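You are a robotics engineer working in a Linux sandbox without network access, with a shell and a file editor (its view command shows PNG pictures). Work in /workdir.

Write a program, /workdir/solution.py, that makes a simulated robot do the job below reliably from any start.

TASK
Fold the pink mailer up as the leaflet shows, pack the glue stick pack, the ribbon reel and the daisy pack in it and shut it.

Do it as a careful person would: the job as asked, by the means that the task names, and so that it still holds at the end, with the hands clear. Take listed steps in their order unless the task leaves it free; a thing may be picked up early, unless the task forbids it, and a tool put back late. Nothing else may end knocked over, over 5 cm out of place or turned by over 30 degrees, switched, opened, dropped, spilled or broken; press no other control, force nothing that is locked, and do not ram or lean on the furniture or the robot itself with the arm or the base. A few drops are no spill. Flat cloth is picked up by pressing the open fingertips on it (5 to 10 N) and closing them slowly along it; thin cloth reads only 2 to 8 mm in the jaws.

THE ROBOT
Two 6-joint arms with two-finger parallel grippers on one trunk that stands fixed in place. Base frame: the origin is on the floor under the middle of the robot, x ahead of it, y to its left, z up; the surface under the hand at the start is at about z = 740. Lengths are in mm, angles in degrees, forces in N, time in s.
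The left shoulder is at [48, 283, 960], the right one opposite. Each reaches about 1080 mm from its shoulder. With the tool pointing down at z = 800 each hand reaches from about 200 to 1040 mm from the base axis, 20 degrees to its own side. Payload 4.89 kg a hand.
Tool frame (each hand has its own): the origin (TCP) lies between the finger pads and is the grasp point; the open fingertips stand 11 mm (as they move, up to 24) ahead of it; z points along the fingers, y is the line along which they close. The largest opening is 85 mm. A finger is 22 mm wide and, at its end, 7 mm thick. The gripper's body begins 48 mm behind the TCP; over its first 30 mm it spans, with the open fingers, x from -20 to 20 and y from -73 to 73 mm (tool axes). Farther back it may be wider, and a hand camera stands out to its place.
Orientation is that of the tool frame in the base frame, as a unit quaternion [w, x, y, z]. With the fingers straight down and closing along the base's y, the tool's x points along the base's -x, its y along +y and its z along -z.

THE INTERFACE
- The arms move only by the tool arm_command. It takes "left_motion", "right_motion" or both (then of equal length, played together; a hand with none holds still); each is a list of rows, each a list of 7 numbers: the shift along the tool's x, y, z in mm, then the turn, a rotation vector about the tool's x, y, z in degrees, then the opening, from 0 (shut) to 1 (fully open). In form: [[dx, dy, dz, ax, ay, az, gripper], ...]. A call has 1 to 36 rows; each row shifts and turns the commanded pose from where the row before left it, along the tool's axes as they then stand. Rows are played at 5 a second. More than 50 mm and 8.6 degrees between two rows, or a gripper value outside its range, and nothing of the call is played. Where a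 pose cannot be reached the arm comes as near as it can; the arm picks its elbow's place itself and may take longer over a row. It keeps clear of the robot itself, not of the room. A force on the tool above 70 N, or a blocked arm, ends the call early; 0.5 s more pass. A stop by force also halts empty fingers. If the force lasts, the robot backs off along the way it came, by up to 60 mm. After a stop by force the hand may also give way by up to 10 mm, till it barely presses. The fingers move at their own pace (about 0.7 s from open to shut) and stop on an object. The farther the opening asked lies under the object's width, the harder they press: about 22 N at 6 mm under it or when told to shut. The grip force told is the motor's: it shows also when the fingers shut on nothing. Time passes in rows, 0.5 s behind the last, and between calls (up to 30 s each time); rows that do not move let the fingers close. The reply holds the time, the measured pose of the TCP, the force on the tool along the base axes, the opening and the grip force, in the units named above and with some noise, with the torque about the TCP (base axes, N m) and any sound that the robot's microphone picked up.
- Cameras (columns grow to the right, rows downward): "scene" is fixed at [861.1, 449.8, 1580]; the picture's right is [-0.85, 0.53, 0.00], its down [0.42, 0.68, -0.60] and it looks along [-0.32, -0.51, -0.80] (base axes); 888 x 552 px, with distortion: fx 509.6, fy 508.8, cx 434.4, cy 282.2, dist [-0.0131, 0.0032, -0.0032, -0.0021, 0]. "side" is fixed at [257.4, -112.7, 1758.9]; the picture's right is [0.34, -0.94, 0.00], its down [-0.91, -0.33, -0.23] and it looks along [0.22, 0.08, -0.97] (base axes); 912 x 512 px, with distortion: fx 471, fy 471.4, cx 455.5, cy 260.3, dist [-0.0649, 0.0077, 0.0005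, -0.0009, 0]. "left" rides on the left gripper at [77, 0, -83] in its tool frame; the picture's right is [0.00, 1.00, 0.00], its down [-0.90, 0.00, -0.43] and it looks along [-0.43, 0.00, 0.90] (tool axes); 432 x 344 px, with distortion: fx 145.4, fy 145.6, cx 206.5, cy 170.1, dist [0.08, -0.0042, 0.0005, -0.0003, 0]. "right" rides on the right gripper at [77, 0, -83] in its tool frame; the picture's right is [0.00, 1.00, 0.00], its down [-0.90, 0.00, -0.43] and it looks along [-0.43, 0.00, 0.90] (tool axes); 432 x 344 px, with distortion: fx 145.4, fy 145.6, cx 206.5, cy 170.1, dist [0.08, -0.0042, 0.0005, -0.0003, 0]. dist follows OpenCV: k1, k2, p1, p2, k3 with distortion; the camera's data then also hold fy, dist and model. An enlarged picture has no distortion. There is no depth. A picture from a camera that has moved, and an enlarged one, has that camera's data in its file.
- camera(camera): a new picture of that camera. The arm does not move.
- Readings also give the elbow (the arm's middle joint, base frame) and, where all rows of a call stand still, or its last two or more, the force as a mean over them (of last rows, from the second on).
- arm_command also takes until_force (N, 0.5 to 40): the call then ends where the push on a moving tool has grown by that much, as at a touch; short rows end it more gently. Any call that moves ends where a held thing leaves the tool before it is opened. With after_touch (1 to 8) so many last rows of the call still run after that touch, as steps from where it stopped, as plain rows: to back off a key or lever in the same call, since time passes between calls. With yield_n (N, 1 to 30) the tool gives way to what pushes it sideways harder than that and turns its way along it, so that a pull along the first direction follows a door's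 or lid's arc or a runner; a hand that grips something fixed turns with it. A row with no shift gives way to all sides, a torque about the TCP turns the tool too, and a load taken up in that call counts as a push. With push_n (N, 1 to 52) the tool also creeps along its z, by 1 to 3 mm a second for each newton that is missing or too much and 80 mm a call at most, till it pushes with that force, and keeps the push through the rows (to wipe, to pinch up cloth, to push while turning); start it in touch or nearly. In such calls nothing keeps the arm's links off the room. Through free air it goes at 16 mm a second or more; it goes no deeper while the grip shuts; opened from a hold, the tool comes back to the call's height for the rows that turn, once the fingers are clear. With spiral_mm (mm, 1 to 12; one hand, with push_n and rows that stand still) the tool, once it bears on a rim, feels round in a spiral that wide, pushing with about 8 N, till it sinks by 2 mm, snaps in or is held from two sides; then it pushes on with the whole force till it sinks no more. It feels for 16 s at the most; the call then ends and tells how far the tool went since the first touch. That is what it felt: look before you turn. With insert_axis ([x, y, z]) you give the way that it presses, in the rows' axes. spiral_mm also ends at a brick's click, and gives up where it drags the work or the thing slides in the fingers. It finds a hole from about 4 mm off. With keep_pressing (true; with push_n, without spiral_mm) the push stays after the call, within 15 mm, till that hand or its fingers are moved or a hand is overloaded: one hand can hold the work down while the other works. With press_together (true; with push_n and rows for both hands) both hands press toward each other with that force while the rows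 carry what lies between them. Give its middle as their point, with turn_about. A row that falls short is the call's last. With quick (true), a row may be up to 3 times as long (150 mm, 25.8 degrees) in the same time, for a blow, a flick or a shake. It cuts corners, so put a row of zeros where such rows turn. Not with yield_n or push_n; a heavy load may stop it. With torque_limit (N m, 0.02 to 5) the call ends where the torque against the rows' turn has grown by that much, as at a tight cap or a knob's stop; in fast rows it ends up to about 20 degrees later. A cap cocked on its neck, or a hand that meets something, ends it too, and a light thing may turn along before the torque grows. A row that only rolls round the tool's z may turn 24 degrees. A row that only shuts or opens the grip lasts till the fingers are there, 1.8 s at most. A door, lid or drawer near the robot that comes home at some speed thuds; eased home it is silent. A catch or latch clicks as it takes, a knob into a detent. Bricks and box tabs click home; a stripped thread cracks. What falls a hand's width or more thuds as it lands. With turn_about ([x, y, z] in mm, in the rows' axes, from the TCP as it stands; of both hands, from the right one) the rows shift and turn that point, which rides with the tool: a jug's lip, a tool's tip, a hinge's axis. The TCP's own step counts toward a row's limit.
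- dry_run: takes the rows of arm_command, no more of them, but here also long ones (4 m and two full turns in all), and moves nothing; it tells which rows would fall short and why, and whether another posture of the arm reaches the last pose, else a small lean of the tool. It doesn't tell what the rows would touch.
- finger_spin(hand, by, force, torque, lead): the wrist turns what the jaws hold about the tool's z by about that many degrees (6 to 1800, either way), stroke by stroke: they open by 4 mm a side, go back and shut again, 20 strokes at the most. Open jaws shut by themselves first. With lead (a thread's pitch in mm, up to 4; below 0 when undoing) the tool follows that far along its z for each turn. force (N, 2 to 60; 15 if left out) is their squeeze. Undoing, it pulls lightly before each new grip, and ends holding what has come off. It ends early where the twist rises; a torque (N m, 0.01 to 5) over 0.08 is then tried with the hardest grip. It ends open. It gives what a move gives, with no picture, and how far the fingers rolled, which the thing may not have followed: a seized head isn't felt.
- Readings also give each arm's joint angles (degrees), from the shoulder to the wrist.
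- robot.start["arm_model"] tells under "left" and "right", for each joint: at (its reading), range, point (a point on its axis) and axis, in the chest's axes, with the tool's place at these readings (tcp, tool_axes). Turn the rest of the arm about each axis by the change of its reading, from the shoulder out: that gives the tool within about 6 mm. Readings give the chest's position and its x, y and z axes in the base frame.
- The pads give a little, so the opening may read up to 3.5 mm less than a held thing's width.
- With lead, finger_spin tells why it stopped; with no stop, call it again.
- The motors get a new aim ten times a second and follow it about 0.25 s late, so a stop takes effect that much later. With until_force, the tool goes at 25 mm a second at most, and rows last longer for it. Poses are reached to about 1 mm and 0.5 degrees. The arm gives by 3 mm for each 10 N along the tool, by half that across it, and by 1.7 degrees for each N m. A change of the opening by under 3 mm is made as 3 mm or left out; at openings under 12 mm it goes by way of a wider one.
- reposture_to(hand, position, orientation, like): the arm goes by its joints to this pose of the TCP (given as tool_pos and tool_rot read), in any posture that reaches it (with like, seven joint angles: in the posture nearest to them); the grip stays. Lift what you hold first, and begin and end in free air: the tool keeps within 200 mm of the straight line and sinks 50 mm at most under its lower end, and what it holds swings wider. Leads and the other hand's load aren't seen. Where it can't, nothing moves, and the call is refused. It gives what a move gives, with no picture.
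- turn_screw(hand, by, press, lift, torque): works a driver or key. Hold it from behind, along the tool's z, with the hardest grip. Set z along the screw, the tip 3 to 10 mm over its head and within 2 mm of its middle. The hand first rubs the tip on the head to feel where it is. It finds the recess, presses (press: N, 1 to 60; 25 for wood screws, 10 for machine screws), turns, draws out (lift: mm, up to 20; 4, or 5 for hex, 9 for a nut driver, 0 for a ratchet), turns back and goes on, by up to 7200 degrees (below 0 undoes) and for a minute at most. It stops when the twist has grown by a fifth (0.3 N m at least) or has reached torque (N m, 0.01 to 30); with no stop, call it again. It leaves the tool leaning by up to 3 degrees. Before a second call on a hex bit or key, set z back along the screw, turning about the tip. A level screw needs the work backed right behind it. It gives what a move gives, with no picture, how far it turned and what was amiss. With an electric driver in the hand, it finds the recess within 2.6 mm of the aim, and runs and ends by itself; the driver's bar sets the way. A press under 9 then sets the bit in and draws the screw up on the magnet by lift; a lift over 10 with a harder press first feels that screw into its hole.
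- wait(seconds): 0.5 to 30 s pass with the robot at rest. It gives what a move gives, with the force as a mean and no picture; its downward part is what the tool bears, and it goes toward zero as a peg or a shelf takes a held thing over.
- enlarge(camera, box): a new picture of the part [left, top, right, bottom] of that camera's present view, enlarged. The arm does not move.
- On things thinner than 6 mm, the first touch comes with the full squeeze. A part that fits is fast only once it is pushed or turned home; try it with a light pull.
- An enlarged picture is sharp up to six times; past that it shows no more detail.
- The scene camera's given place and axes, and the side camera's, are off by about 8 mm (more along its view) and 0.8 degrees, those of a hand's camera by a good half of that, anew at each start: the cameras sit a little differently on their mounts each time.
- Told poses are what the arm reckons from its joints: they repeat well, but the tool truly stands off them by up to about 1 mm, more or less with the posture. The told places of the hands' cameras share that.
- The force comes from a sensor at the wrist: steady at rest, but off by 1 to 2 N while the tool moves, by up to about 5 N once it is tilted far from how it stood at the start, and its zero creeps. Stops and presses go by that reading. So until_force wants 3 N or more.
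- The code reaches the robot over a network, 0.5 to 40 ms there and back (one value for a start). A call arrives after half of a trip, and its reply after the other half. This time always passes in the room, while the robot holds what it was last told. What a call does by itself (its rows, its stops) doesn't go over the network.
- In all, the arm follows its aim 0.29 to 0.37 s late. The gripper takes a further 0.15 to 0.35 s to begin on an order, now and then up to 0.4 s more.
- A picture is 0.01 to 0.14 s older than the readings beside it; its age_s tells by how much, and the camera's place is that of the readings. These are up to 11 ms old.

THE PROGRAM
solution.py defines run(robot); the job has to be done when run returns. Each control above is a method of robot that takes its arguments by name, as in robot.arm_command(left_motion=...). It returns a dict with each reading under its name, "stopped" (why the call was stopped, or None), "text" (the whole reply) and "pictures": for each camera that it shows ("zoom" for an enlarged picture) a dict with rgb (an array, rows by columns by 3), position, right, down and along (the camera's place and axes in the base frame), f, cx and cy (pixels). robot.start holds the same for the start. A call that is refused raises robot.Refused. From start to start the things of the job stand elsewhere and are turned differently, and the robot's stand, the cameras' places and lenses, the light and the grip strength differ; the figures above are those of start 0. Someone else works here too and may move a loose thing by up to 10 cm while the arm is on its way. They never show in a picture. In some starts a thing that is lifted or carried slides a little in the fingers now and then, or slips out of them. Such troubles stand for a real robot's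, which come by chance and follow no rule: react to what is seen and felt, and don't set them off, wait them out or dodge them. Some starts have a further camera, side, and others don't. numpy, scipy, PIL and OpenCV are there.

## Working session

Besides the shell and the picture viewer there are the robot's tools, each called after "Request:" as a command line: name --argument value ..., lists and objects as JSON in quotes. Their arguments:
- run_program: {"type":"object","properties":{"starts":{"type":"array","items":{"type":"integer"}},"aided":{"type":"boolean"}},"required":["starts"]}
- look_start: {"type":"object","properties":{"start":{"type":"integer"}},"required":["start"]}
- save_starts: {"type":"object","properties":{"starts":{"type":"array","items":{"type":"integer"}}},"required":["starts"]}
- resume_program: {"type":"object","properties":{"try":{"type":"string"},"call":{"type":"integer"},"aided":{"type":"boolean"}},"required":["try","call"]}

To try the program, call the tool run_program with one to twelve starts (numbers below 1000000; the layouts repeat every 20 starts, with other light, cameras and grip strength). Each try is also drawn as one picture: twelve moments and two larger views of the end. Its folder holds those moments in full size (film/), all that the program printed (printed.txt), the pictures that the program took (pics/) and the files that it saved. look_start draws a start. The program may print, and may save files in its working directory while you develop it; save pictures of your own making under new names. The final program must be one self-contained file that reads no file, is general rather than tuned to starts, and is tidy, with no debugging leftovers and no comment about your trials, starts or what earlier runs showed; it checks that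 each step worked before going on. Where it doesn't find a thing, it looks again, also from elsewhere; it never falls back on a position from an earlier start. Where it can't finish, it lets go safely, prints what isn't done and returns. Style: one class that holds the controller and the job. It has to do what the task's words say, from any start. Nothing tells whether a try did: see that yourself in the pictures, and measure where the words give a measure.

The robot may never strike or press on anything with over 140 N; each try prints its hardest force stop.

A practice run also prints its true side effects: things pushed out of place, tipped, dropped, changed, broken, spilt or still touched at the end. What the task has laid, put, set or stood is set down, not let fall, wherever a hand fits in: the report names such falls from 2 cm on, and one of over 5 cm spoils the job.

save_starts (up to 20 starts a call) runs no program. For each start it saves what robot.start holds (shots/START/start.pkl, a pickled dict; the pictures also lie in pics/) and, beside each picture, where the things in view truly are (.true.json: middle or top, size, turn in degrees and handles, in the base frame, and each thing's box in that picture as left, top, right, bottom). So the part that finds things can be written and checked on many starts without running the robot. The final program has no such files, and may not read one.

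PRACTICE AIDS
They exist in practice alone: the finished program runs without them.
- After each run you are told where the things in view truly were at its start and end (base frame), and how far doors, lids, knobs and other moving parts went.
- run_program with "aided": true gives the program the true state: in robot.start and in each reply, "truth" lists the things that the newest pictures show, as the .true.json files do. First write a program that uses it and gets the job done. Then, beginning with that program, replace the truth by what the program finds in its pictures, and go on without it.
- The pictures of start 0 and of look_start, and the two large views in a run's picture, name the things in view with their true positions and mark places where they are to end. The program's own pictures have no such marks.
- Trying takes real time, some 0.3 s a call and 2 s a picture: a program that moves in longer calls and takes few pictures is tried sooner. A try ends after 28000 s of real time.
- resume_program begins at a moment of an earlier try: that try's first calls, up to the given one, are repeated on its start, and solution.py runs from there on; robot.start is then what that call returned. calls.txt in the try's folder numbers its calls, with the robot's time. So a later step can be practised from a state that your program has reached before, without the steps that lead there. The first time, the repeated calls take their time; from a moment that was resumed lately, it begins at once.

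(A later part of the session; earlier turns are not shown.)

```bash
cd /workdir; wc -l src/*.py; cat build.sh; cat src/e_job.py
```

```text
  214 src/a_geo.py
  198 src/b_vis.py
   70 src/c_goods.py
  149 src/d_ctl.py
  829 src/e_job.py
    4 src/f_run.py
   18 src/x_collect.py
   16 src/x_res.py
   85 src/z_dev.py
 1583 total
#!/bin/bash
# build.sh final | dev [extra]
cd /workdir/src
if [ "$1" = final ]; then cat a_geo.py b_vis.py c_goods.py d_ctl.py e_job.py f_run.py > ../solution.py
else cat a_geo.py b_vis.py $(ls c_goods.py 2>/dev/null) d_ctl.py $(ls e_job.py 2>/dev/null) z_dev.py ${2:-f_run.py} > ../solution.py; fi
cd ..; python3 -m py_compile solution.py && wc -l solution.py

    def look_around(self, shift=0):
        """Views from two stations over the mailer, with the hands turned differently."""
        x = np.clip(place(self.pose, 60 * Y)[0], 540, 740) + shift
        height = 1060 if self.angles.get("back") else 1000
        self.travel({hand: (np.array([x, 130 * side, height]), frame(-Z, side * Y), 1.0)
                     for hand, side in SIDE.items()})
        views = self.look()
        self.travel({hand: (np.array([x - 50, 170 * side, 1080]), frame(-Z, -X), 1.0)
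                     for hand, side in SIDE.items()})
        return views + self.look()

    def survey(self):
        """Finds the flat blank, and by it how the cameras sit; then the table's free top and the goods."""
        views = [self.view(name, picture) for name, picture in self.robot.start["pictures"].items()]
        self.pose = search_mailer(views, self.pose, {}, 300, 180)
        for shift in (0, 50, -40):
            views = self.look_around(shift)
            pose = search_mailer(views, self.pose, {}, *((300, 180) if shift else (120, 30)))
            pose, _ = fit_mailer(views, pose, {}, cameras=list(self.errors))
            confirmed, share = agreement(views, pose, {})
            if confirmed > 400 and share > 0.85:
                self.pose, self.errors = pose, {view["name"]: view["error"] for view in views}
                self.near, self.far, self.free = table_top(views, pose)
                for name in GOODS:
                    self.find(name, views)
                return
        raise RuntimeError("the flat mailer was not found")

    def locate(self, *creases, views=None):
        """Finds the mailer anew, with the angles of some creases.  Gives how far it has moved."""
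        views = views or self.look()
        for span in (0, 130):
            pose = search_mailer(views, self.pose, self.angles, span, 30) if span else self.pose
            searched = dict(self.angles)
            for name in creases:
                searched[name] = search_angle(views, pose, searched, name)
            fits = [fit_mailer(views, pose, angles, creases) for angles in (self.angles, searched)[:1 + bool(creases)]]
            (pose, angles), (confirmed, share) = max(((fit, agreement(views, *fit)) for fit in fits),
                                                     key=lambda rated: rated[1][0] * rated[1][1] ** 3)
            if confirmed > 60 and share > 0.8:
                corners = [[-95, -56, 0], [95, -56, 0], [95, 56, 0], [-95, 56, 0]]
                moved = np.linalg.norm(place(pose, corners) - place(self.pose, corners), axis=1).max()
                self.pose, self.angles = pose, angles
                return moved
        raise RuntimeError("the mailer does not look as it should")

    def spotted(self, name, views):
        """Whether one of the goods is seen lying flat on the table.  Notes its pose."""
        for view in views[::-1]:
            quality, pose = spot(view, name, (self.near + 280, 0), (320, 620), 3)
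            if quality > GOOD_MATCH and not self.near_box(pose, 0):
                self.goods[name] = pose
                return True
        return False

    def find(self, name, views=()):
        """Looks for one of the goods on the whole table, from further places if need be."""
        self.goods.pop(name, None)
        if not (self.spotted(name, views) or any(self.spotted(name, self.look_around(x)) for x in (0, 80, -40))):
            raise RuntimeError(f"the {name} was not found")

    def sight(self, hand, name):
        """Looks at one of the goods from above.  Tells whether it lies where it was thought to."""
        before = self.goods[name]
        quality, pose = spot(self.view(hand), name, before[:2], 130, 1.5)
        if quality < GOOD_MATCH:
            self.move({hand: self.shifted(hand, 150 * Z)})
            self.find(name, self.look())
            return False
        self.goods[name] = pose
        return np.linalg.norm(pose[:2] - before[:2]) < 4 and abs((pose[2] - before[2] + 45) % 90 - 45) < 5

    # ------------------------------------------------------------ the goods

    def grip_on(self, name, height=0):
        """The hand and the waypoint for one of the goods, with the fingers clear of the others."""
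        x, y, yaw = self.goods[name]
        width = GOODS[name][1]
        hand = "left" if y > 0 else "right"
        tilt = np.clip((stretch(hand, (x, y)) - UPRIGHT_REACH) / 3, 0, 25)
        inward = unit([*(FIRST_JOINT * [1, SIDE[hand]] - (x, y)), 0])
        others = [rim_on_table(other, pose) for other, pose in self.goods.items() if other != name]

        def merit(camera):
            fingers = (x, y) + np.outer([-1, 1], np.cross(Z, camera)[:2]) * (width / 2 + 15)
            room = min([np.linalg.norm(points[:, None] - fingers, axis=2).min() for points in others] + [25])
            return room + 4 * camera @ inward

        period = {"ribbon reel": 15, "daisy pack": 90}.get(name, 180)
        camera = max((rot(Z, yaw + turn) @ X for turn in range(0, 360, period)), key=merit)
        axes = lean(camera * np.sign(camera @ inward), tilt, camera)
        tip = np.array([x, y, TABLE + height + GRIP_HEIGHT + 11 * sin(tilt)])
        return hand, (tip - axes[:, 2] * finger_reach(width / STROKE), axes, (width + 22) / STROKE)

    def holds(self, hand, name):
        return abs(self.width(hand) - GOODS[name][1] + 1) < 5

    def expect_load(self):
        hand, name, _ = self.carried
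        if not self.holds(hand, name):
            raise RuntimeError(f"the {name} slipped from the fingers")
        return hand, name

    def near_box(self, point, margin):
        """Whether a point of the table lies within a margin of the box, once that stands."""
        x, y, _ = self.local([*point[:2], TABLE])
        return "back" in self.angles and abs(x) < 101 + margin and abs(y) < 58 + margin

    def pick(self, name):
        """Takes one of the goods off the table, following it if it has been moved.  Gives the hand."""
        hand, height = None, 130
        for _ in range(9):
            if self.near_box(self.goods[name], 85):
                raise RuntimeError(f"the {name} lies too near the box")
            wanted, (position, axes, _) = self.grip_on(name, height)
            if wanted != hand:
                self.stand_by()
                hand = wanted
            self.travel({hand: (position, axes, 1.0)})
            steady = self.sight(hand, name)
            if steady and height < 130:
                grip = self.grip_on(name)[1]
                self.move({hand: self.grip_on(name, 22)[1]}, 20)
                self.move({hand: grip}, 10, until_force=10)
                if np.linalg.norm(self.measured(hand)[0] - grip[0]) < 4:
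                    self.move({hand: (*grip[:2], (GOODS[name][1] - 10) / STROKE)}, hold=4)
                    if self.holds(hand, name):
                        self.carried, self.packer = (hand, name, grip), hand
                        self.move({hand: self.shifted(hand, 30 * Z)}, 15)
                        return hand
                self.move({hand: self.shifted(hand, opening=1.0)}, hold=2)
                self.move({hand: self.shifted(hand, 70 * Z)})
            height = 130 if self.measured(hand)[0][2] > TABLE + 200 else 65
        raise RuntimeError(f"the {name} could not be gripped")

    def set_down(self, position, axes):
        """Lowers what is carried until it rests, a little under a TCP position at the latest, and lets go."""
        hand, name = self.expect_load()
        closed = self.aim[hand][2]
        self.move({hand: (position + 18 * Z, axes, closed)}, 20)
        self.move({hand: (position - 2 * Z, axes, closed)}, 5, until_force=4)
        if self.measured(hand)[0][2] > position[2] + 12:
            raise RuntimeError(f"something is in the way of the {name}")
        self.move({hand: self.shifted(hand, opening=(GOODS[name][1] + 5) / STROKE)}, hold=3)
        self.carried = None
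        self.move({hand: self.shifted(hand, 90 * Z)}, 20)

    def handy(self, name, places, taken):
        """Which places leave one of the goods within easy reach and clear of some points."""
        gaps = cKDTree(taken).query(places)[0] - np.hypot(*GOODS[name][:2]) / 2
        reach = np.minimum(stretch("left", places), stretch("right", places))
        return (gaps > 12) & (abs(places[..., 1]) > 230) & (reach < UPRIGHT_REACH)

    def put_aside(self, name, taken):
        """Moves one of the goods to the nearest free place where it is handy."""
        hand = self.pick(name)
        here, (position, axes, _) = self.goods[name], self.carried[2]
        fit = np.all([self.handy(name, self.free + 18 * np.array(way), taken) for way in AROUND], 0)
        fit &= (self.free[:, 1] * SIDE[hand] > 0) & (abs(self.free[:, 1]) < 500)
        for other, pose in self.goods.items():
            if other != name:
                fit &= np.linalg.norm(self.free - pose[:2], axis=1) > 60 + (GOODS[name][0] + GOODS[other][0]) / 2
        if not fit.any():
            raise RuntimeError(f"there is no room for the {name}")
        there = min(self.free[fit], key=lambda point: np.linalg.norm(point - here[:2]))
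        position = position + [*(there - here[:2]), 0]
        self.move({hand: (position + 30 * Z, axes, self.aim[hand][2])}, 30)
        self.set_down(position, axes)
        self.goods[name] = np.r_[there, here[2]]

    def slide_box(self, aside=0):
        """Slides the finished box by a side wall to its place, or some mm left of it, unless it stands there."""
        target = self.work_poses()[1] + aside * Y
        if np.linalg.norm((target - self.pose)[:2]) > 35 or abs(wrap(target[2] - self.pose[2])) > 12:
            hand = "left" if aside + self.pose[1] > 0 else "right"
            self.stand_by()
            self.hold_wall(hand, 44)
            self.pose = target
            self.move({hand: self.at_wall(hand, 44)}, 20, 5, 1)
            self.move({hand: self.at_wall(hand, 44, 0.3)}, hold=3)
            self.move({hand: self.at_wall(hand, 110, 0.3)})
            self.stand_by()
            self.locate("lid")

    def sweep(self, *places):
        """Brushes through places (x, z) on the packer's side, to lay flat what stands or leans there."""
        hand, side = self.packer, -SIDE[self.packer]
        path = [self.at([side * x, -8, z], frame(-Z, side * X)) for x, z in ((places[0][0], 130), *places)]
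        self.travel({hand: path[0]})
        self.move({hand: path[1:]}, 10, until_force=8)
        self.move({hand: self.shifted(hand, 90 * Z)})
        self.stand_by()
        self.locate("lid")

    def peek(self, name):
        """Looks into the box: whether one of the goods is in it, and whether it sticks out over a wall."""
        self.travel({self.packer: self.at([0, 10, 190], frame(-Z, -Y))})
        shown = colour_in_box(self.view(self.packer), self.pose, name)
        inside = abs(shown[:, 0]) < 92
        seen = 4 * inside.sum() > AREA_IN_BOX[name]
        if seen and name == "ribbon reel":
            self.reel = shown.mean(0)
        return seen, 4 * np.sum(~inside) > 400

    def retrieve(self, name):
        """Finds a thing that has slipped, laying it flat if it stands or leans.  Tells if it is in the box."""
        for tries, shift in enumerate((0, 0, 80, -40)):
            seen, propped = self.peek(name)
            if not (seen and propped) and self.spotted(name, self.look_around(shift)):
                return False
            if seen and not propped:
                return True
            self.stand_by()
            if seen or tries % 2:
                self.sweep((155, 71), (70, 71), (70, 44), (25, 44))
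            else:
                self.slide_box(-110 * SIDE[self.packer])
                self.sweep((145, 42), (290, 42))
        raise RuntimeError(f"the {name} was not found")

    def place_in_box(self, name):
        """Where a thing's underside is to lie: the long pack's on the floor, the reel's on that pack, and the
        daisies' beside the reel, or on it if it has come to lie in the middle."""
        if name == "glue stick pack":
            return 0, 0, 12
        if name == "ribbon reel":
            return -35, 0, 19
        x, y = self.reel
        return (x, y, 37) if abs(x) < 26 else (-np.sign(x) * np.clip(68 - abs(x), 33, 38), 0, 19)

    def lay_in(self, name):
        """Carries one of the goods low over the table to the box, lifts it over the wall and sets it down."""
        self.stand_by()
        self.locate("lid")
        if self.near_box(self.goods[name], 90):
            self.slide_box(-110 * np.sign(self.goods[name][1]))
        box = place(self.pose, mailer_rims(self.angles)[0])[:, :2]
        if not self.handy(name, self.goods[name][:2], box):
            self.put_aside(name, box)
        self.slide_box()
        hand = self.pick(name)
        if self.aim[hand][1][2, 2] > -cos(4):
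            self.set_down(*self.carried[2][:2])
            return self.lay_in(name)
        side, closed = -SIDE[hand], self.aim[hand][2]
        axes = frame(-Z, side * X if GOODS[name][0] > STROKE else -Y)

        def over(x, y, bottom):
            return (*self.at([x, y, bottom + GRIP_HEIGHT], axes, GOODS[name][1] / STROKE)[:2], closed)

        x, y, z = self.place_in_box(name)
        self.travel({hand: over(side * 220, -8, 30)})
        self.expect_load()
        self.move({hand: [over(side * 180, -8, 82), over(x, -8, 82), over(x, y, z + 31)]}, 49)
        self.set_down(*over(x, y, z)[:2])
        del self.goods[name]
        self.move({hand: over(x, -20, 150)})

    def pack(self, name):
        """Brings one of the goods into the box and sees that it is there."""
        if name in self.goods or not self.retrieve(name):
            self.lay_in(name)
            if self.peek(name) != (True, False):
                raise RuntimeError(f"the {name} does not lie in the box")
        self.slide_box()

    # ------------------------------------------------------------ making room

    def work_poses(self):
        """Where the mailer is to lie for its back wall (sideways) and for the rest (lid away)."""
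        side = SIDE[self.holder]
        return (np.array([np.clip(600, self.near + 110, self.far - 270), 90 * side, 90 + 90 * side]),
                np.array([np.clip(600, self.near + 100, self.far - 190), 0, -90]))

    def route(self, target):
        """Poses that lead to a target; the turn comes last where it would sweep the far side's things."""
< truncated lines 295-561 >
... 102, 0.5),
                              at(135, 92, 60, 0.5, 1)]}, 12, 6, 1)
        else:
            self.travel({hand: [at(230, 110, 60, 0.5), at(175, 35, 60, 0.5)]})
        self.move({hand: [at(115, 48, 60, 0.5), at(103, 48, 60, 0.5)]}, 12, 6, 1)
        self.angles.update({f"{hand} outer": 50, f"{hand} top": 57, f"{hand} inner": 35})
        self.move({hand: [at(103, z, tilt, 0.5) for z, tilt in ((50, 40), (50, 20), (48, 0))]}, 12, 6, 1)
        self.pinch_roll(hand)
        self.seat_wall(hand)

    def pinch_roll(self, hand):
        """Bends the inner layer of a rolled wall down and pinches the wall low.

        The inner fingertip follows that layer's arc: it would stick and buckle if it slid down a flat slope.
        """
        at = partial(self.beside_wall, hand)
        for _ in range(3):
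            for z, opening in ((44, 0.42), (38, 0.35), (33, 0.28), (31, 0.22)):
                self.move({hand: at(103, z, 0, opening)}, 12, hold=2)
            self.move({hand: at(103, 14, 0, 0.28)}, 9, hold=1)
            self.move({hand: self.at_wall(hand)}, hold=4)
            if self.pinches(hand, 6, 10.5):
                return
            for z, opening in ((36, 0.6), (48, 0.6), (48, 0.5)):
                self.move({hand: at(103, z, 0, opening)}, 15, hold=3)
        raise RuntimeError(f"the {hand} wall is not between the fingers")

    def seat_wall(self, hand):
        """Works the pinched wall's two tabs into their slots and presses it down till both have clicked."""
        for height, hold in ((20, 2), (2, 3), (13, 1)):
            self.move({hand: self.at_wall(hand, height)}, hold=hold)
        if self.clicks < 2:
            self.move({hand: self.at_wall(hand, 14, 0.3)}, hold=3)
            self.move({hand: self.at_wall(hand, 80, 0.3)})
            self.press_tops([hand])
        if self.clicks < 2:
            raise RuntimeError(f"the {hand} wall's tabs did not click home")
        self.angles.update({f"{hand} {part}": 90 for part in ("outer", "top", "inner")})

    def press_tops(self, hands):
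        self.move({hand: self.at_wall(hand, 85) for hand in hands}, hold=3)
        self.move({hand: [self.at_wall(hand, height) for height in (70, 66, 63, 60, 57)] for hand in hands}, 10, hold=3)
        self.move({hand: self.at_wall(hand, 110) for hand in hands}, hold=1)

    def hold_wall(self, hand, height=14):
        """Pinches a finished side wall, unless it is held already."""
        if not self.pinches(hand, 6, 10.5):
            self.travel({hand: [self.at_wall(hand, 150, 0.4), self.at_wall(hand, 95, 0.4)]})
            self.move({hand: self.at_wall(hand, height, 0.4)}, 25)
            self.move({hand: self.at_wall(hand, height)}, hold=4)
            if not self.pinches(hand, 6, 10.5):
                raise RuntimeError(f"the {hand} wall is not between the fingers")

    def first_side(self):
        self.carry(self.work_poses()[1], "back")
        self.fold_side(self.helper, [self.at_front(90 - 55 * t, 70 * t * t) for t in np.linspace(0, 1, 7)])

    def second_side(self):
        if self.pinches(self.holder):
            self.release_front(90)
            self.move({self.holder: self.at_front(90, 0, 0, 150)}, hold=1)
            self.angles["front"] = 90
        self.hold_wall(self.helper)
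        self.fold_side(self.holder, [self.at_wall(self.helper, tilt=tilt) for tilt in range(0, 13, 2)])

    def flatten_tops(self):
        """Lets both side walls go and presses their tops level."""
        held = [hand for hand in SIDE if self.pinches(hand, 6, 10.5)]
        if held:
            self.move({hand: self.at_wall(hand, 14, 0.3) for hand in held}, hold=3)
            self.move({hand: self.at_wall(hand, 80, 0.3) for hand in held})
        self.travel({hand: self.at_wall(hand, 90) for hand in SIDE})
        self.locate()
        self.press_tops(SIDE)

    # ------------------------------------------------------------ the lid

    def at_flap(self, lid, flap, opening=0.0, reach=20):
        """The helper's waypoint on the tuck flap at these angles of lid and flap."""
        side, along = -SIDE[self.helper], along_lid(lid + flap)
        return self.at(LID_HINGE + 35 * side * X + LID_LENGTH * along_lid(lid) + reach * along,
                       frame(-along, side * X), opening)

    def crease_flap(self):
        """Folds the tuck flap over and leaves the lid leaning back, out of the goods' way."""
        holder, helper = self.holder, self.helper
        self.locate("lid")
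        lid, flap = self.angles["lid"], min(self.angles.get("flap", 0), FLAP_AT_REST)
        self.hold_wall(holder, 25)
        above = self.at_flap(lid, flap, 0.6, 85)
        self.travel({helper: [self.at([-SIDE[helper] * 190, -20, 290], frame(-Z, -SIDE[helper] * X), 0.6), above]})
        self.move({helper: self.at_flap(lid, flap, 0.6)}, 25)
        self.move({helper: self.at_flap(lid, flap)}, hold=4)
        self.expect_card(helper, "tuck flap")
        folding = [(-10, 10), (-20, 20), (-30, 30), (-40, 45), (-50, 65), (-55, 85), (-55, 100), (-55, 112)]
        self.move({helper: [self.at_flap(*angles) for angles in folding if angles[1] > flap]}, 20, hold=2)
        self.expect_card(helper, "tuck flap")
        self.move({helper: [self.at_flap(*angles) for angles in ((-45, 95), (-35, 75), (-24, 55))]}, 20, hold=1)
        self.angles.update(lid=-24, flap=FLAP_AT_REST)
        self.move({helper: self.at_flap(-24, 55, 0.4)}, hold=3)
        self.move({helper: self.at_flap(-24, 55, 0.4, 90), holder: self.at_wall(holder, 25, 0.3)}, hold=2)
        self.move({holder: self.at_wall(holder, 95, 0.3)})
        self.stand_by()
        self.locate("lid")
        if self.angles["lid"] > -12:
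            raise RuntimeError("the lid does not stay open")

    def at_wing(self, hand, lid, wing, opening=0.0, back=0):
        """The waypoint on the hand's lid wing at these angles of lid and wing."""
        side, along = -SIDE[hand], along_lid(lid)
        across = side * X * cos(wing) + along_lid(lid + 90) * sin(wing)
        body = along * cos(24) + across * sin(24)
        return self.at(LID_HINGE + 87 * side * X + 67 * along + 37 * across + back * body,
                       frame(-body, across), opening)

    def astride(self, lid, flap, on_lid, on_flap, back=0):
        """The holder's waypoint with one fingertip on the lid and one on the flap, some mm from their crease."""
        crease = LID_HINGE + LID_LENGTH * along_lid(lid)
        a = crease - on_lid * along_lid(lid) + 1.5 * along_lid(lid - 90)
        b = crease + on_flap * along_lid(lid + flap) + 1.5 * along_lid(lid + flap - 90)
        down = np.cross(X, unit(b - a))
        down *= -np.sign(down[2])
        return self.at((a + b) / 2 - back * down, frame(down, -SIDE[self.holder] * X),
                       min(1, np.linalg.norm(b - a) / STROKE))

    def leave_wing(self, hand):
        outward = -Y - SIDE[hand] * X
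        self.move({hand: self.at_wing(hand, 44, 90, 0.17)}, hold=3)
        self.move({hand: self.at_wing(hand, 44, 90, 0.17, 55)}, 20)
        self.travel({hand: self.at([-SIDE[hand] * 170, -90, 170], lean(outward, 35, outward), 0.17)})

    def tuck_wings(self):
        """Folds both wings in and leans the lid forward till their lower parts are between the walls."""
        def both(*states):
            return {hand: [self.at_wing(hand, *state) for state in states] for hand in SIDE}

        lid = self.angles["lid"]
        wing = np.mean([self.angles.get(f"{hand} wing", 0) for hand in SIDE])
        self.travel(both((lid, wing, 0.6, 80)))
        self.move(both((lid, wing, 0.6)), 25)
        self.move(both((lid, wing)), hold=4)
        for hand in SIDE:
            self.expect_card(hand, f"{hand} wing")
        self.move(both(*np.linspace((lid, wing), (-5, 96), 9)[1:]), hold=1)
        self.angles.update({"left wing": 48, "right wing": 48})
        self.move(both((2, 96), (10, 96), (18, 96), (26, 96), (35, 94), (44, 91)), hold=1)
        for hand in SIDE:
            self.expect_card(hand, f"{hand} wing")

    def tuck_flap(self):
        """Takes lid and flap between the fingers and bends the flap in behind the front wall."""
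        hand, side = self.holder, -SIDE[self.holder]
        lid, flap = 44, FLAP_AT_REST - 5
        self.leave_wing(hand)
        self.travel({hand: [self.at([side * 150, 0, 230], frame(-Z, side * X), 0.9),
                            self.astride(lid, flap, 55, 30, 60), self.astride(lid, flap, 55, 30, 15)]})
        self.move({hand: self.astride(lid + 0.5, flap + 2, 55, 30)}, 6, hold=1)
        self.leave_wing(self.helper)
        self.stand_by(self.helper)
        bending = [(52, 58, 55, 32), (52, 82, 60, 32), (52, 110, 62, 32), (52, 125, 62, 32), (54, 137, 60, 32)]
        lowering = [(61, 137, 60, 32), (69, 132, 60, 30)]
        easing = [(72, 100, 60, 28), (73, 80, 58, 26), (78, 45, 55, 20), (81, 35, 52, 20)]
        for stage in (bending, lowering, easing):
            self.move({hand: [self.astride(*state) for state in stage]}, 8, 4, 3)
        self.move({hand: self.shifted(hand, back=50)}, hold=2)
        self.angles.update({"lid": 75, "flap": 90, "left wing": 90, "right wing": 90})

    def tucked(self):
        return self.angles["lid"] > 62 and self.angles["flap"] > 70

    def reopen_lid(self):
        """Swings a half-shut lid back with a finger under its flap, while the other hand holds a corner down."""
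        holder, helper, side = self.holder, self.helper, -SIDE[self.helper]
        first, slanted = min(80, self.angles["lid"] + 12), lean(side * X, 45, -Y)

        def under(lid, back=0):
            edge = LID_HINGE + LID_LENGTH * along_lid(lid) + 57 * along_lid(lid + 52)
            return self.at(edge + (back - 20) * along_lid(60) + 11 * along_lid(150), lean(-Y, 60, Y))

        self.travel({helper: self.at([side * 135, -58, 115], slanted)})
        self.move({helper: self.at([side * 90, -58, 75], slanted)}, 20, hold=1)
        self.press(helper, 15, keep_pressing=True)
        self.travel({holder: [under(first - 20, 110), under(first, 70)]})
        self.move({holder: [under(lid) for lid in np.linspace(first, -42, 12)]}, 20, hold=5)
        self.move({holder: [under(-20), under(-5, 40)]}, 20)
        self.move({helper: self.shifted(helper, back=70)})
        self.stand_by()
        self.angles.update({"lid": -20, "flap": FLAP_AT_REST, "left wing": 55, "right wing": 55})
        self.locate("lid", "left wing", "right wing")
        if self.angles["lid"] > 36:
            raise RuntimeError("the lid did not open again")

    def shut(self):
        """Tucks wings and flap in, unless they are in already, and presses the lid home."""
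        hand = self.holder
        axes = frame(-Z, -SIDE[hand] * X)
        self.stand_by()
        self.locate("lid")
        if not self.tucked():
            if self.angles["lid"] > 36:
                self.reopen_lid()
            self.tuck_wings()
            self.tuck_flap()
        self.travel({hand: self.at([0, -35, 140], axes)})
        self.locate("lid", "flap")
        if not self.tucked():
            raise RuntimeError("the tuck flap did not go in")
        self.move({hand: self.at([0, -35, 58], axes)}, 8, until_force=12)
        reached = self.tip(hand)[2]
        self.wait(5)
        self.move({hand: self.at([0, -35, 140], axes)}, 15)
        self.stand_by()
        self.wait(5)
        self.angles["lid"] = 90
        self.locate("lid")
        if reached > 70 or self.angles["lid"] < 82:
            raise RuntimeError("the lid does not stay shut")

    # ------------------------------------------------------------ the job

    def put_back(self):
        """Returns what is carried to where it was taken from.  Its place counts as unknown from now on."""
        if self.carried:
            hand, name, (position, axes, _) = self.carried
            del self.goods[name]
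            try:
                if self.holds(hand, name):
                    over = position + 90 * Z, axes, self.aim[hand][2]
                    self.travel({hand: [self.shifted(hand, (over[0] - self.aim[hand][0]) * Z), over]})
                    self.set_down(position, axes)
            finally:
                self.carried = None

    def let_go(self):
        """Opens and draws back the hand that moved last, while the other may still steady the mailer; then that one."""
        for hand in (self.busy, OTHER[self.busy]):
            position, axes, _ = self.aim[hand]
            if position[2] < 990:
                opening = 1.0 if abs(axes[2, 1]) < 0.3 else min(1.0, (self.width(hand) + 22) / STROKE)
                self.move({hand: self.shifted(hand, opening=opening)}, hold=4)
                self.move({hand: self.shifted(hand, back=80)}, 15)

    def withdraw(self):
        """Frees both hands and takes them away, as far as that can be done."""
        for step in (self.put_back, self.let_go, self.stand_by):
            try:
                step()
            except (RuntimeError, self.robot.Refused) as trouble:
                print(f"Trouble while withdrawing: {trouble}")

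    def attempt(self, step, *creases):
        """Does a step.  After a failure it withdraws, sees how these creases stand, and begins it anew.

        A thing that slips from the fingers uses up less patience than another failure.
        """
        patience = 12
        while patience > 0:
            try:
                if patience < 12:
                    self.locate(*creases, views=self.look_around())
                    self.stand_by()
                return step()
            except (RuntimeError, self.robot.Refused) as trouble:
                print(f"Trouble: {trouble}")
                patience -= 1 if self.carried else 4
                self.withdraw()
        raise RuntimeError("too many attempts failed")

    def run(self):
        steps = [
            ("finding the things", self.survey),
            ("the front wall", lambda: self.attempt(self.raise_front, "front")),
            ("the back wall", lambda: self.attempt(self.raise_back, "back", "front")),
            ("the first side wall", lambda: self.attempt(self.first_side, f"{self.helper} outer", "back", "front")),
            ("the second side wall", lambda: self.attempt(self.second_side, f"{self.holder} outer")),
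            ("the walls' tops", lambda: self.attempt(self.flatten_tops)),
            ("the tuck flap", lambda: self.attempt(self.crease_flap, "lid", "flap")),
            *[(f"packing the {name}", lambda name=name: self.attempt(lambda: self.pack(name), "lid")) for name in GOODS],
            ("shutting the lid", lambda: self.attempt(self.shut, "lid", "flap", "left wing", "right wing"))]
        for index, (_, step) in enumerate(steps):
            try:
                step()
            except (RuntimeError, self.robot.Refused) as trouble:
                print(f"Stopped: {trouble}. Not done: {', '.join(what for what, _ in steps[index:])}.")
                return
        print("The mailer is folded, packed and shut.")
```

```bash
cd /workdir; cat src/d_ctl.py; cat src/f_run.py; cat src/z_dev.py
```

```text
class MailerJob:
    """The controller of both arms and the job.

    A waypoint is (TCP position, tool axes, opening) in the base frame.  A step that fails
    raises RuntimeError.
    """

    def __init__(self, robot):
        self.robot = robot
        self.reading = robot.start
        self.aim = {hand: (*self.measured(hand), min(1.0, self.width(hand) / STROKE)) for hand in SIDE}
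        self.busy = "left"
        self.crept = set()
        self.clicks = 0
        self.errors = {name: np.zeros(6) for name in robot.start["pictures"]}
        self.pose = np.array([620.0, 0.0, 0.0])
        self.angles = {}
        self.goods = {}
        self.near = self.far = self.free = None
        self.holder, self.helper, self.packer = "left", "right", "right"
        self.front_grip = 55.0
        self.carried = None
        self.reel = None

    # ------------------------------------------------------------ readings

    def listen(self, reply):
        self.clicks += str(reply.get("heard", "")).count("click")
        return reply

    def take(self, reply):
        self.reading = self.listen(reply)
        return reply

    def measured(self, hand):
        w, *xyz = self.reading[f"{hand}_tool_rot"]
        return np.array(self.reading[f"{hand}_tool_pos"], float), Rotation.from_quat([*xyz, w]).as_matrix()

    def width(self, hand):
        return self.reading[f"{hand}_width"]

    def force(self, hand):
        return np.array(self.reading.get(f"{hand}_mean force", self.reading[f"{hand}_contact_force"]), float)

    def local(self, point):
        """A point of the base frame in the mailer's frame."""
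        return (point - place(self.pose, [0, 0, 0])) @ rot(Z, self.pose[2])

    def tip(self, hand, offset=0):
        """Where the fingertips are, in the mailer's frame."""
        position, axes = self.measured(hand)
        return self.local(position + axes @ (finger_reach(self.width(hand) / STROKE) * Z + offset))

    # ------------------------------------------------------------ motion

    def at(self, tip, axes, opening=0.0, offset=0):
        """The waypoint for a place of the fingertips and tool axes in the mailer's frame."""
        axes = rot(Z, self.pose[2]) @ axes
        return place(self.pose, tip) - axes @ (finger_reach(opening) * Z + offset), axes, opening

    def shifted(self, hand, shift=0, back=0, opening=None):
        """The hand's aim, shifted in the base frame and drawn back along the fingers."""
        position, axes, now = self.aim[hand]
        return position + shift - back * axes[:, 2], axes, now if opening is None else opening

    def parked(self, hand):
        return np.array([450, 380 * SIDE[hand], 1000.0]), lean(SIDE[hand] * Y, 22, -X), 0.0

    def resync(self, hand):
        self.aim[hand] = (*self.measured(hand), self.aim[hand][2])
        self.crept.discard(hand)

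    def move(self, paths, step=40, turn=8, hold=0, **options):
        """Takes hands in straight lines through their waypoints, then holds still for some rows."""
        paths = {hand: path if isinstance(path, list) else [path] for hand, path in paths.items()}
        rows = {hand: [self.aim[hand]] for hand in paths}
        for i in range(max(map(len, paths.values()))):
            legs = {hand: (rows[hand][-1], path[min(i, len(path) - 1)]) for hand, path in paths.items()}
            count = max(steps_between(*leg, step, turn) for leg in legs.values())
            for hand, leg in legs.items():
                rows[hand] += straight(*leg, count)
        hold = max(hold, any(hand in self.crept for hand in paths))
        rows = {hand: path[1:] + path[-1:] * hold for hand, path in rows.items()}
        done = self.play({hand: path[:36] for hand, path in rows.items()}, options)
        rest = {hand: path[done:] for hand, path in rows.items() if done is not None and path[done:]}
        if rest:
            self.move(rest, 49.5, 8.55, **options)

    def play(self, rows, options):
        """One arm_command.  Gives the number of rows played, or None after a touch that was asked for."""
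        motions = {f"{hand}_motion": command_rows(self.aim[hand], path) for hand, path in rows.items()}
        reply = self.take(self.robot.arm_command(**motions, **options))
        self.busy = next(iter(rows))
        count = len(rows[self.busy])
        stopped = reply["stopped"] or next((key for key in reply if "out of reach" in key), None)
        if stopped:
            row = re.search(r"row (\d+)", stopped)
            count = min(count, int(row.group(1))) if row else count
        self.aim.update({hand: path[count - 1] for hand, path in rows.items()})
        if stopped:
            for hand in SIDE:
                self.resync(hand)
            if "held thing left" in stopped:
                if self.carried:
                    raise RuntimeError(f"the {self.carried[1]} slipped from the fingers")
                return count - 1
            if "until_force" in options and "as much as was asked" in stopped:
                return None
            raise RuntimeError(stopped)
        for hand in rows:
            if "push_n" in options:
                position, axes = self.measured(hand)
                give = axes @ (self.force(hand) @ axes * [0.22, 0.22, 0.33])
                self.aim[hand] = position - give, axes, self.aim[hand][2]
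                self.crept.add(hand)
            elif hand in self.crept and np.linalg.norm(self.force(hand)) < 2.5:
                self.resync(hand)
        return count

    def travel(self, paths):
        """Like move, for long ways that end in free air."""
        routes = {}
        for hand, path in paths.items():
            path = path if isinstance(path, list) else [path]
            routes[hand] = [p for leg in zip([self.aim[hand]] + path, path) for p in swung(hand, *leg)]
        self.move(routes, 49, 8.5, 2)
        for hand in paths:
            if np.linalg.norm(self.force(hand)) < 6:
                self.resync(hand)

    def press(self, hand, force, way=-Z, rows=5, **options):
        """Creeps along a direction of the mailer's frame until the hand pushes with this force."""
        axis = self.aim[hand][1].T @ rot(Z, self.pose[2]) @ unit(way)
        self.play({hand: [self.aim[hand]] * (rows + 1)}, dict(options, push_n=force, insert_axis=axis.tolist()))

    def wait(self, seconds):
        self.take(self.robot.wait(seconds=seconds))

    # ------------------------------------------------------------ looking

    def view(self, name, picture=None):
        picture = picture or self.listen(self.robot.camera(camera=name))["pictures"][name]
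        mount = self.measured(name)[1] if name in SIDE else np.eye(3)
        return make_view(name, picture, mount, self.errors[name])

    def look(self):
        return [self.view(name) for name in self.errors]


def run(robot):
    MailerJob(robot).run()


import sys as _sys, time as _time, json as _json, pickle as _pickle
np.set_printoptions(suppress=True, precision=1, linewidth=200)
_log = open("log.txt", "w")
def log(*a):
    _log.write(" ".join(str(x) for x in a) + "\n"); _log.flush()
_print = print
def print(*a):
    log("PRINT", *a); _print(*a)
_Job = MailerJob
def _ab(n): return "".join(w[0] for w in n.split()).upper()
class MailerJob(_Job):
    def __init__(s, robot):
        s.th = {}; s.n = 0; s.was = {}; s.shots = []; s.first = None
        _Job.__init__(s, robot); s.upd(robot.start)
    def upd(s, r):
        for t in r.get("truth") or []:
            old = s.th.get(t["name"])
            if old and t["name"] in GOODS and np.linalg.norm(np.subtract(old["centre"], t["centre"])) > 15: log("     ~", t["name"], t["centre"], t.get("tilt"))
            s.th[t["name"]] = t
    def take(s, r):
        s.n += 1; s.upd(r)
        extra = {k: v for k, v in r.items() if not any(k.endswith(e) for e in ("tool_pos", "tool_rot", "_force", "mean force", "moment", "width", "angles", "elbow", "z of"))
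                 and k not in ("t", "text", "pictures", "truth", "chest position", "chest axes", "stopped", "stops so far") and "still pressing" not in k and "hardest press" not in k}
        if extra: log("     *", str(extra).replace("; the commanded pose is now the measured one", "")[:200])
        return _Job.take(s, r)
    def view(s, name, picture=None):
        if picture is None:
            r = s.listen(s.robot.camera(camera=name)); r.get("heard") and log("     * cam", r["heard"]); s.n += 1; s.upd(r); picture = r["pictures"][name]
        v = _Job.view(s, name, picture)
        s.shots.append(dict(n=s.n, name=name, mount=v["mount"], error=v["error"].copy(), pose=s.pose.copy(), angles=dict(s.angles), truth=dict(s.th), where=s.where()))
        _pickle.dump(s.shots, open("shots.pkl", "wb"))
        return v
    def where(s):
        f = _sys._getframe(1); o = []
        while f:
            n = f.f_code.co_name
            if n in _Job.__dict__ and n not in ("move", "play", "travel", "press", "take", "view", "look", "run", "__init__", "locate"): o.append(f"{n}:{f.f_lineno}")
            f = f.f_back
        return o[0] if o else ""
    def state(s):
        m = s.th.get("pink mailer")
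        if not m: return ""
        c = s.local(np.array(m["centre"], float))
        now = {_ab(n[12:]): round(t["now"]) for n, t in s.th.items() if "now" in t}
        o = f" box {c[0]:.0f},{c[1]:.0f},{c[2]:.0f},{wrap(m['yaw'] - s.pose[2]):.0f}d" + (f",t{m['tilt']}" if m.get("tilt") else "")
        o += "".join(f" {k}={v}" for k, v in sorted(now.items()) if abs(v - s.was.get(k, 0)) > 1)
        s.was.update({k: v for k, v in now.items() if abs(v - s.was.get(k, 0)) > 1})
        return o
    def play(s, rows, options):
        try:
            return _Job.play(s, rows, options)
        finally:
            f = lambda v: ",".join(f"{x:.0f}" for x in v); o = f"[{s.n}] {s.where()}"
            for h in rows:
                F = s.force(h) @ rot(Z, s.pose[2]); e = s.measured(h)[0] - s.aim[h][0]
                o += f" |{h[0]} {f(s.tip(h))}" + (f" F{f(F)}" if np.linalg.norm(F) > 3 else "") + (f" e{np.linalg.norm(e):.0f}" if np.linalg.norm(e) > 2 else "") + (f" w{s.width(h):.1f}" if s.width(h) > .5 else "")
            log(o + s.state())
    def locate(s, *creases, views=None):
        before = s.pose.copy(); views = views or s.look(); t0 = _time.process_time(); r = "FAIL"
        try:
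            r = _Job.locate(s, *creases, views=views); return r
        finally:
            a = agreement(views, s.pose, s.angles); now = {_ab(n[12:]): round(t["now"]) for n, t in s.th.items() if "now" in t}
            log(f"  LOC {s.where()} moved {r if r == 'FAIL' else round(r, 1)} pose", s.pose, f"agree {a[0]} {a[1]:.2f}", {c: round(s.angles.get(c, 0)) for c in creases}, s.state(), f"{_time.process_time() - t0:.0f}s")
    def sight(s, hand, name):
        r = _Job.sight(s, hand, name); t = s.th.get(name)
        log("  SIGHT", name, r, s.goods[name], t and (t["centre"], t["yaw"])); return r
    def peek(s, name):
        global colour_in_box
        f = colour_in_box; got = []
        colour_in_box = lambda *a: (got.append(f(*a)), got[0])[1]
        try: r = _Job.peek(s, name)
        finally: colour_in_box = f
        log("  PEEK", name, r, 4 * len(got[0]), got[0].mean(0) if len(got[0]) else "", s.goods_state()); return r
    def goods_state(s):
        return " ".join(f"{n[0]}{s.local(np.array(t['centre'], float)).round()}y{wrap(t['yaw'] - s.pose[2]):.0f}t{t.get('tilt')}" for n, t in s.th.items() if n in GOODS)
    def survey(s):
        _Job.survey(s); log("  SURVEY", s.pose, s.near, s.far, s.goods, s.state())
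    def run(s):
        t0 = _time.time()
        try: _Job.run(s)
        finally:
            log("END t", s.reading["t"], "real", round(_time.time() - t0))
```

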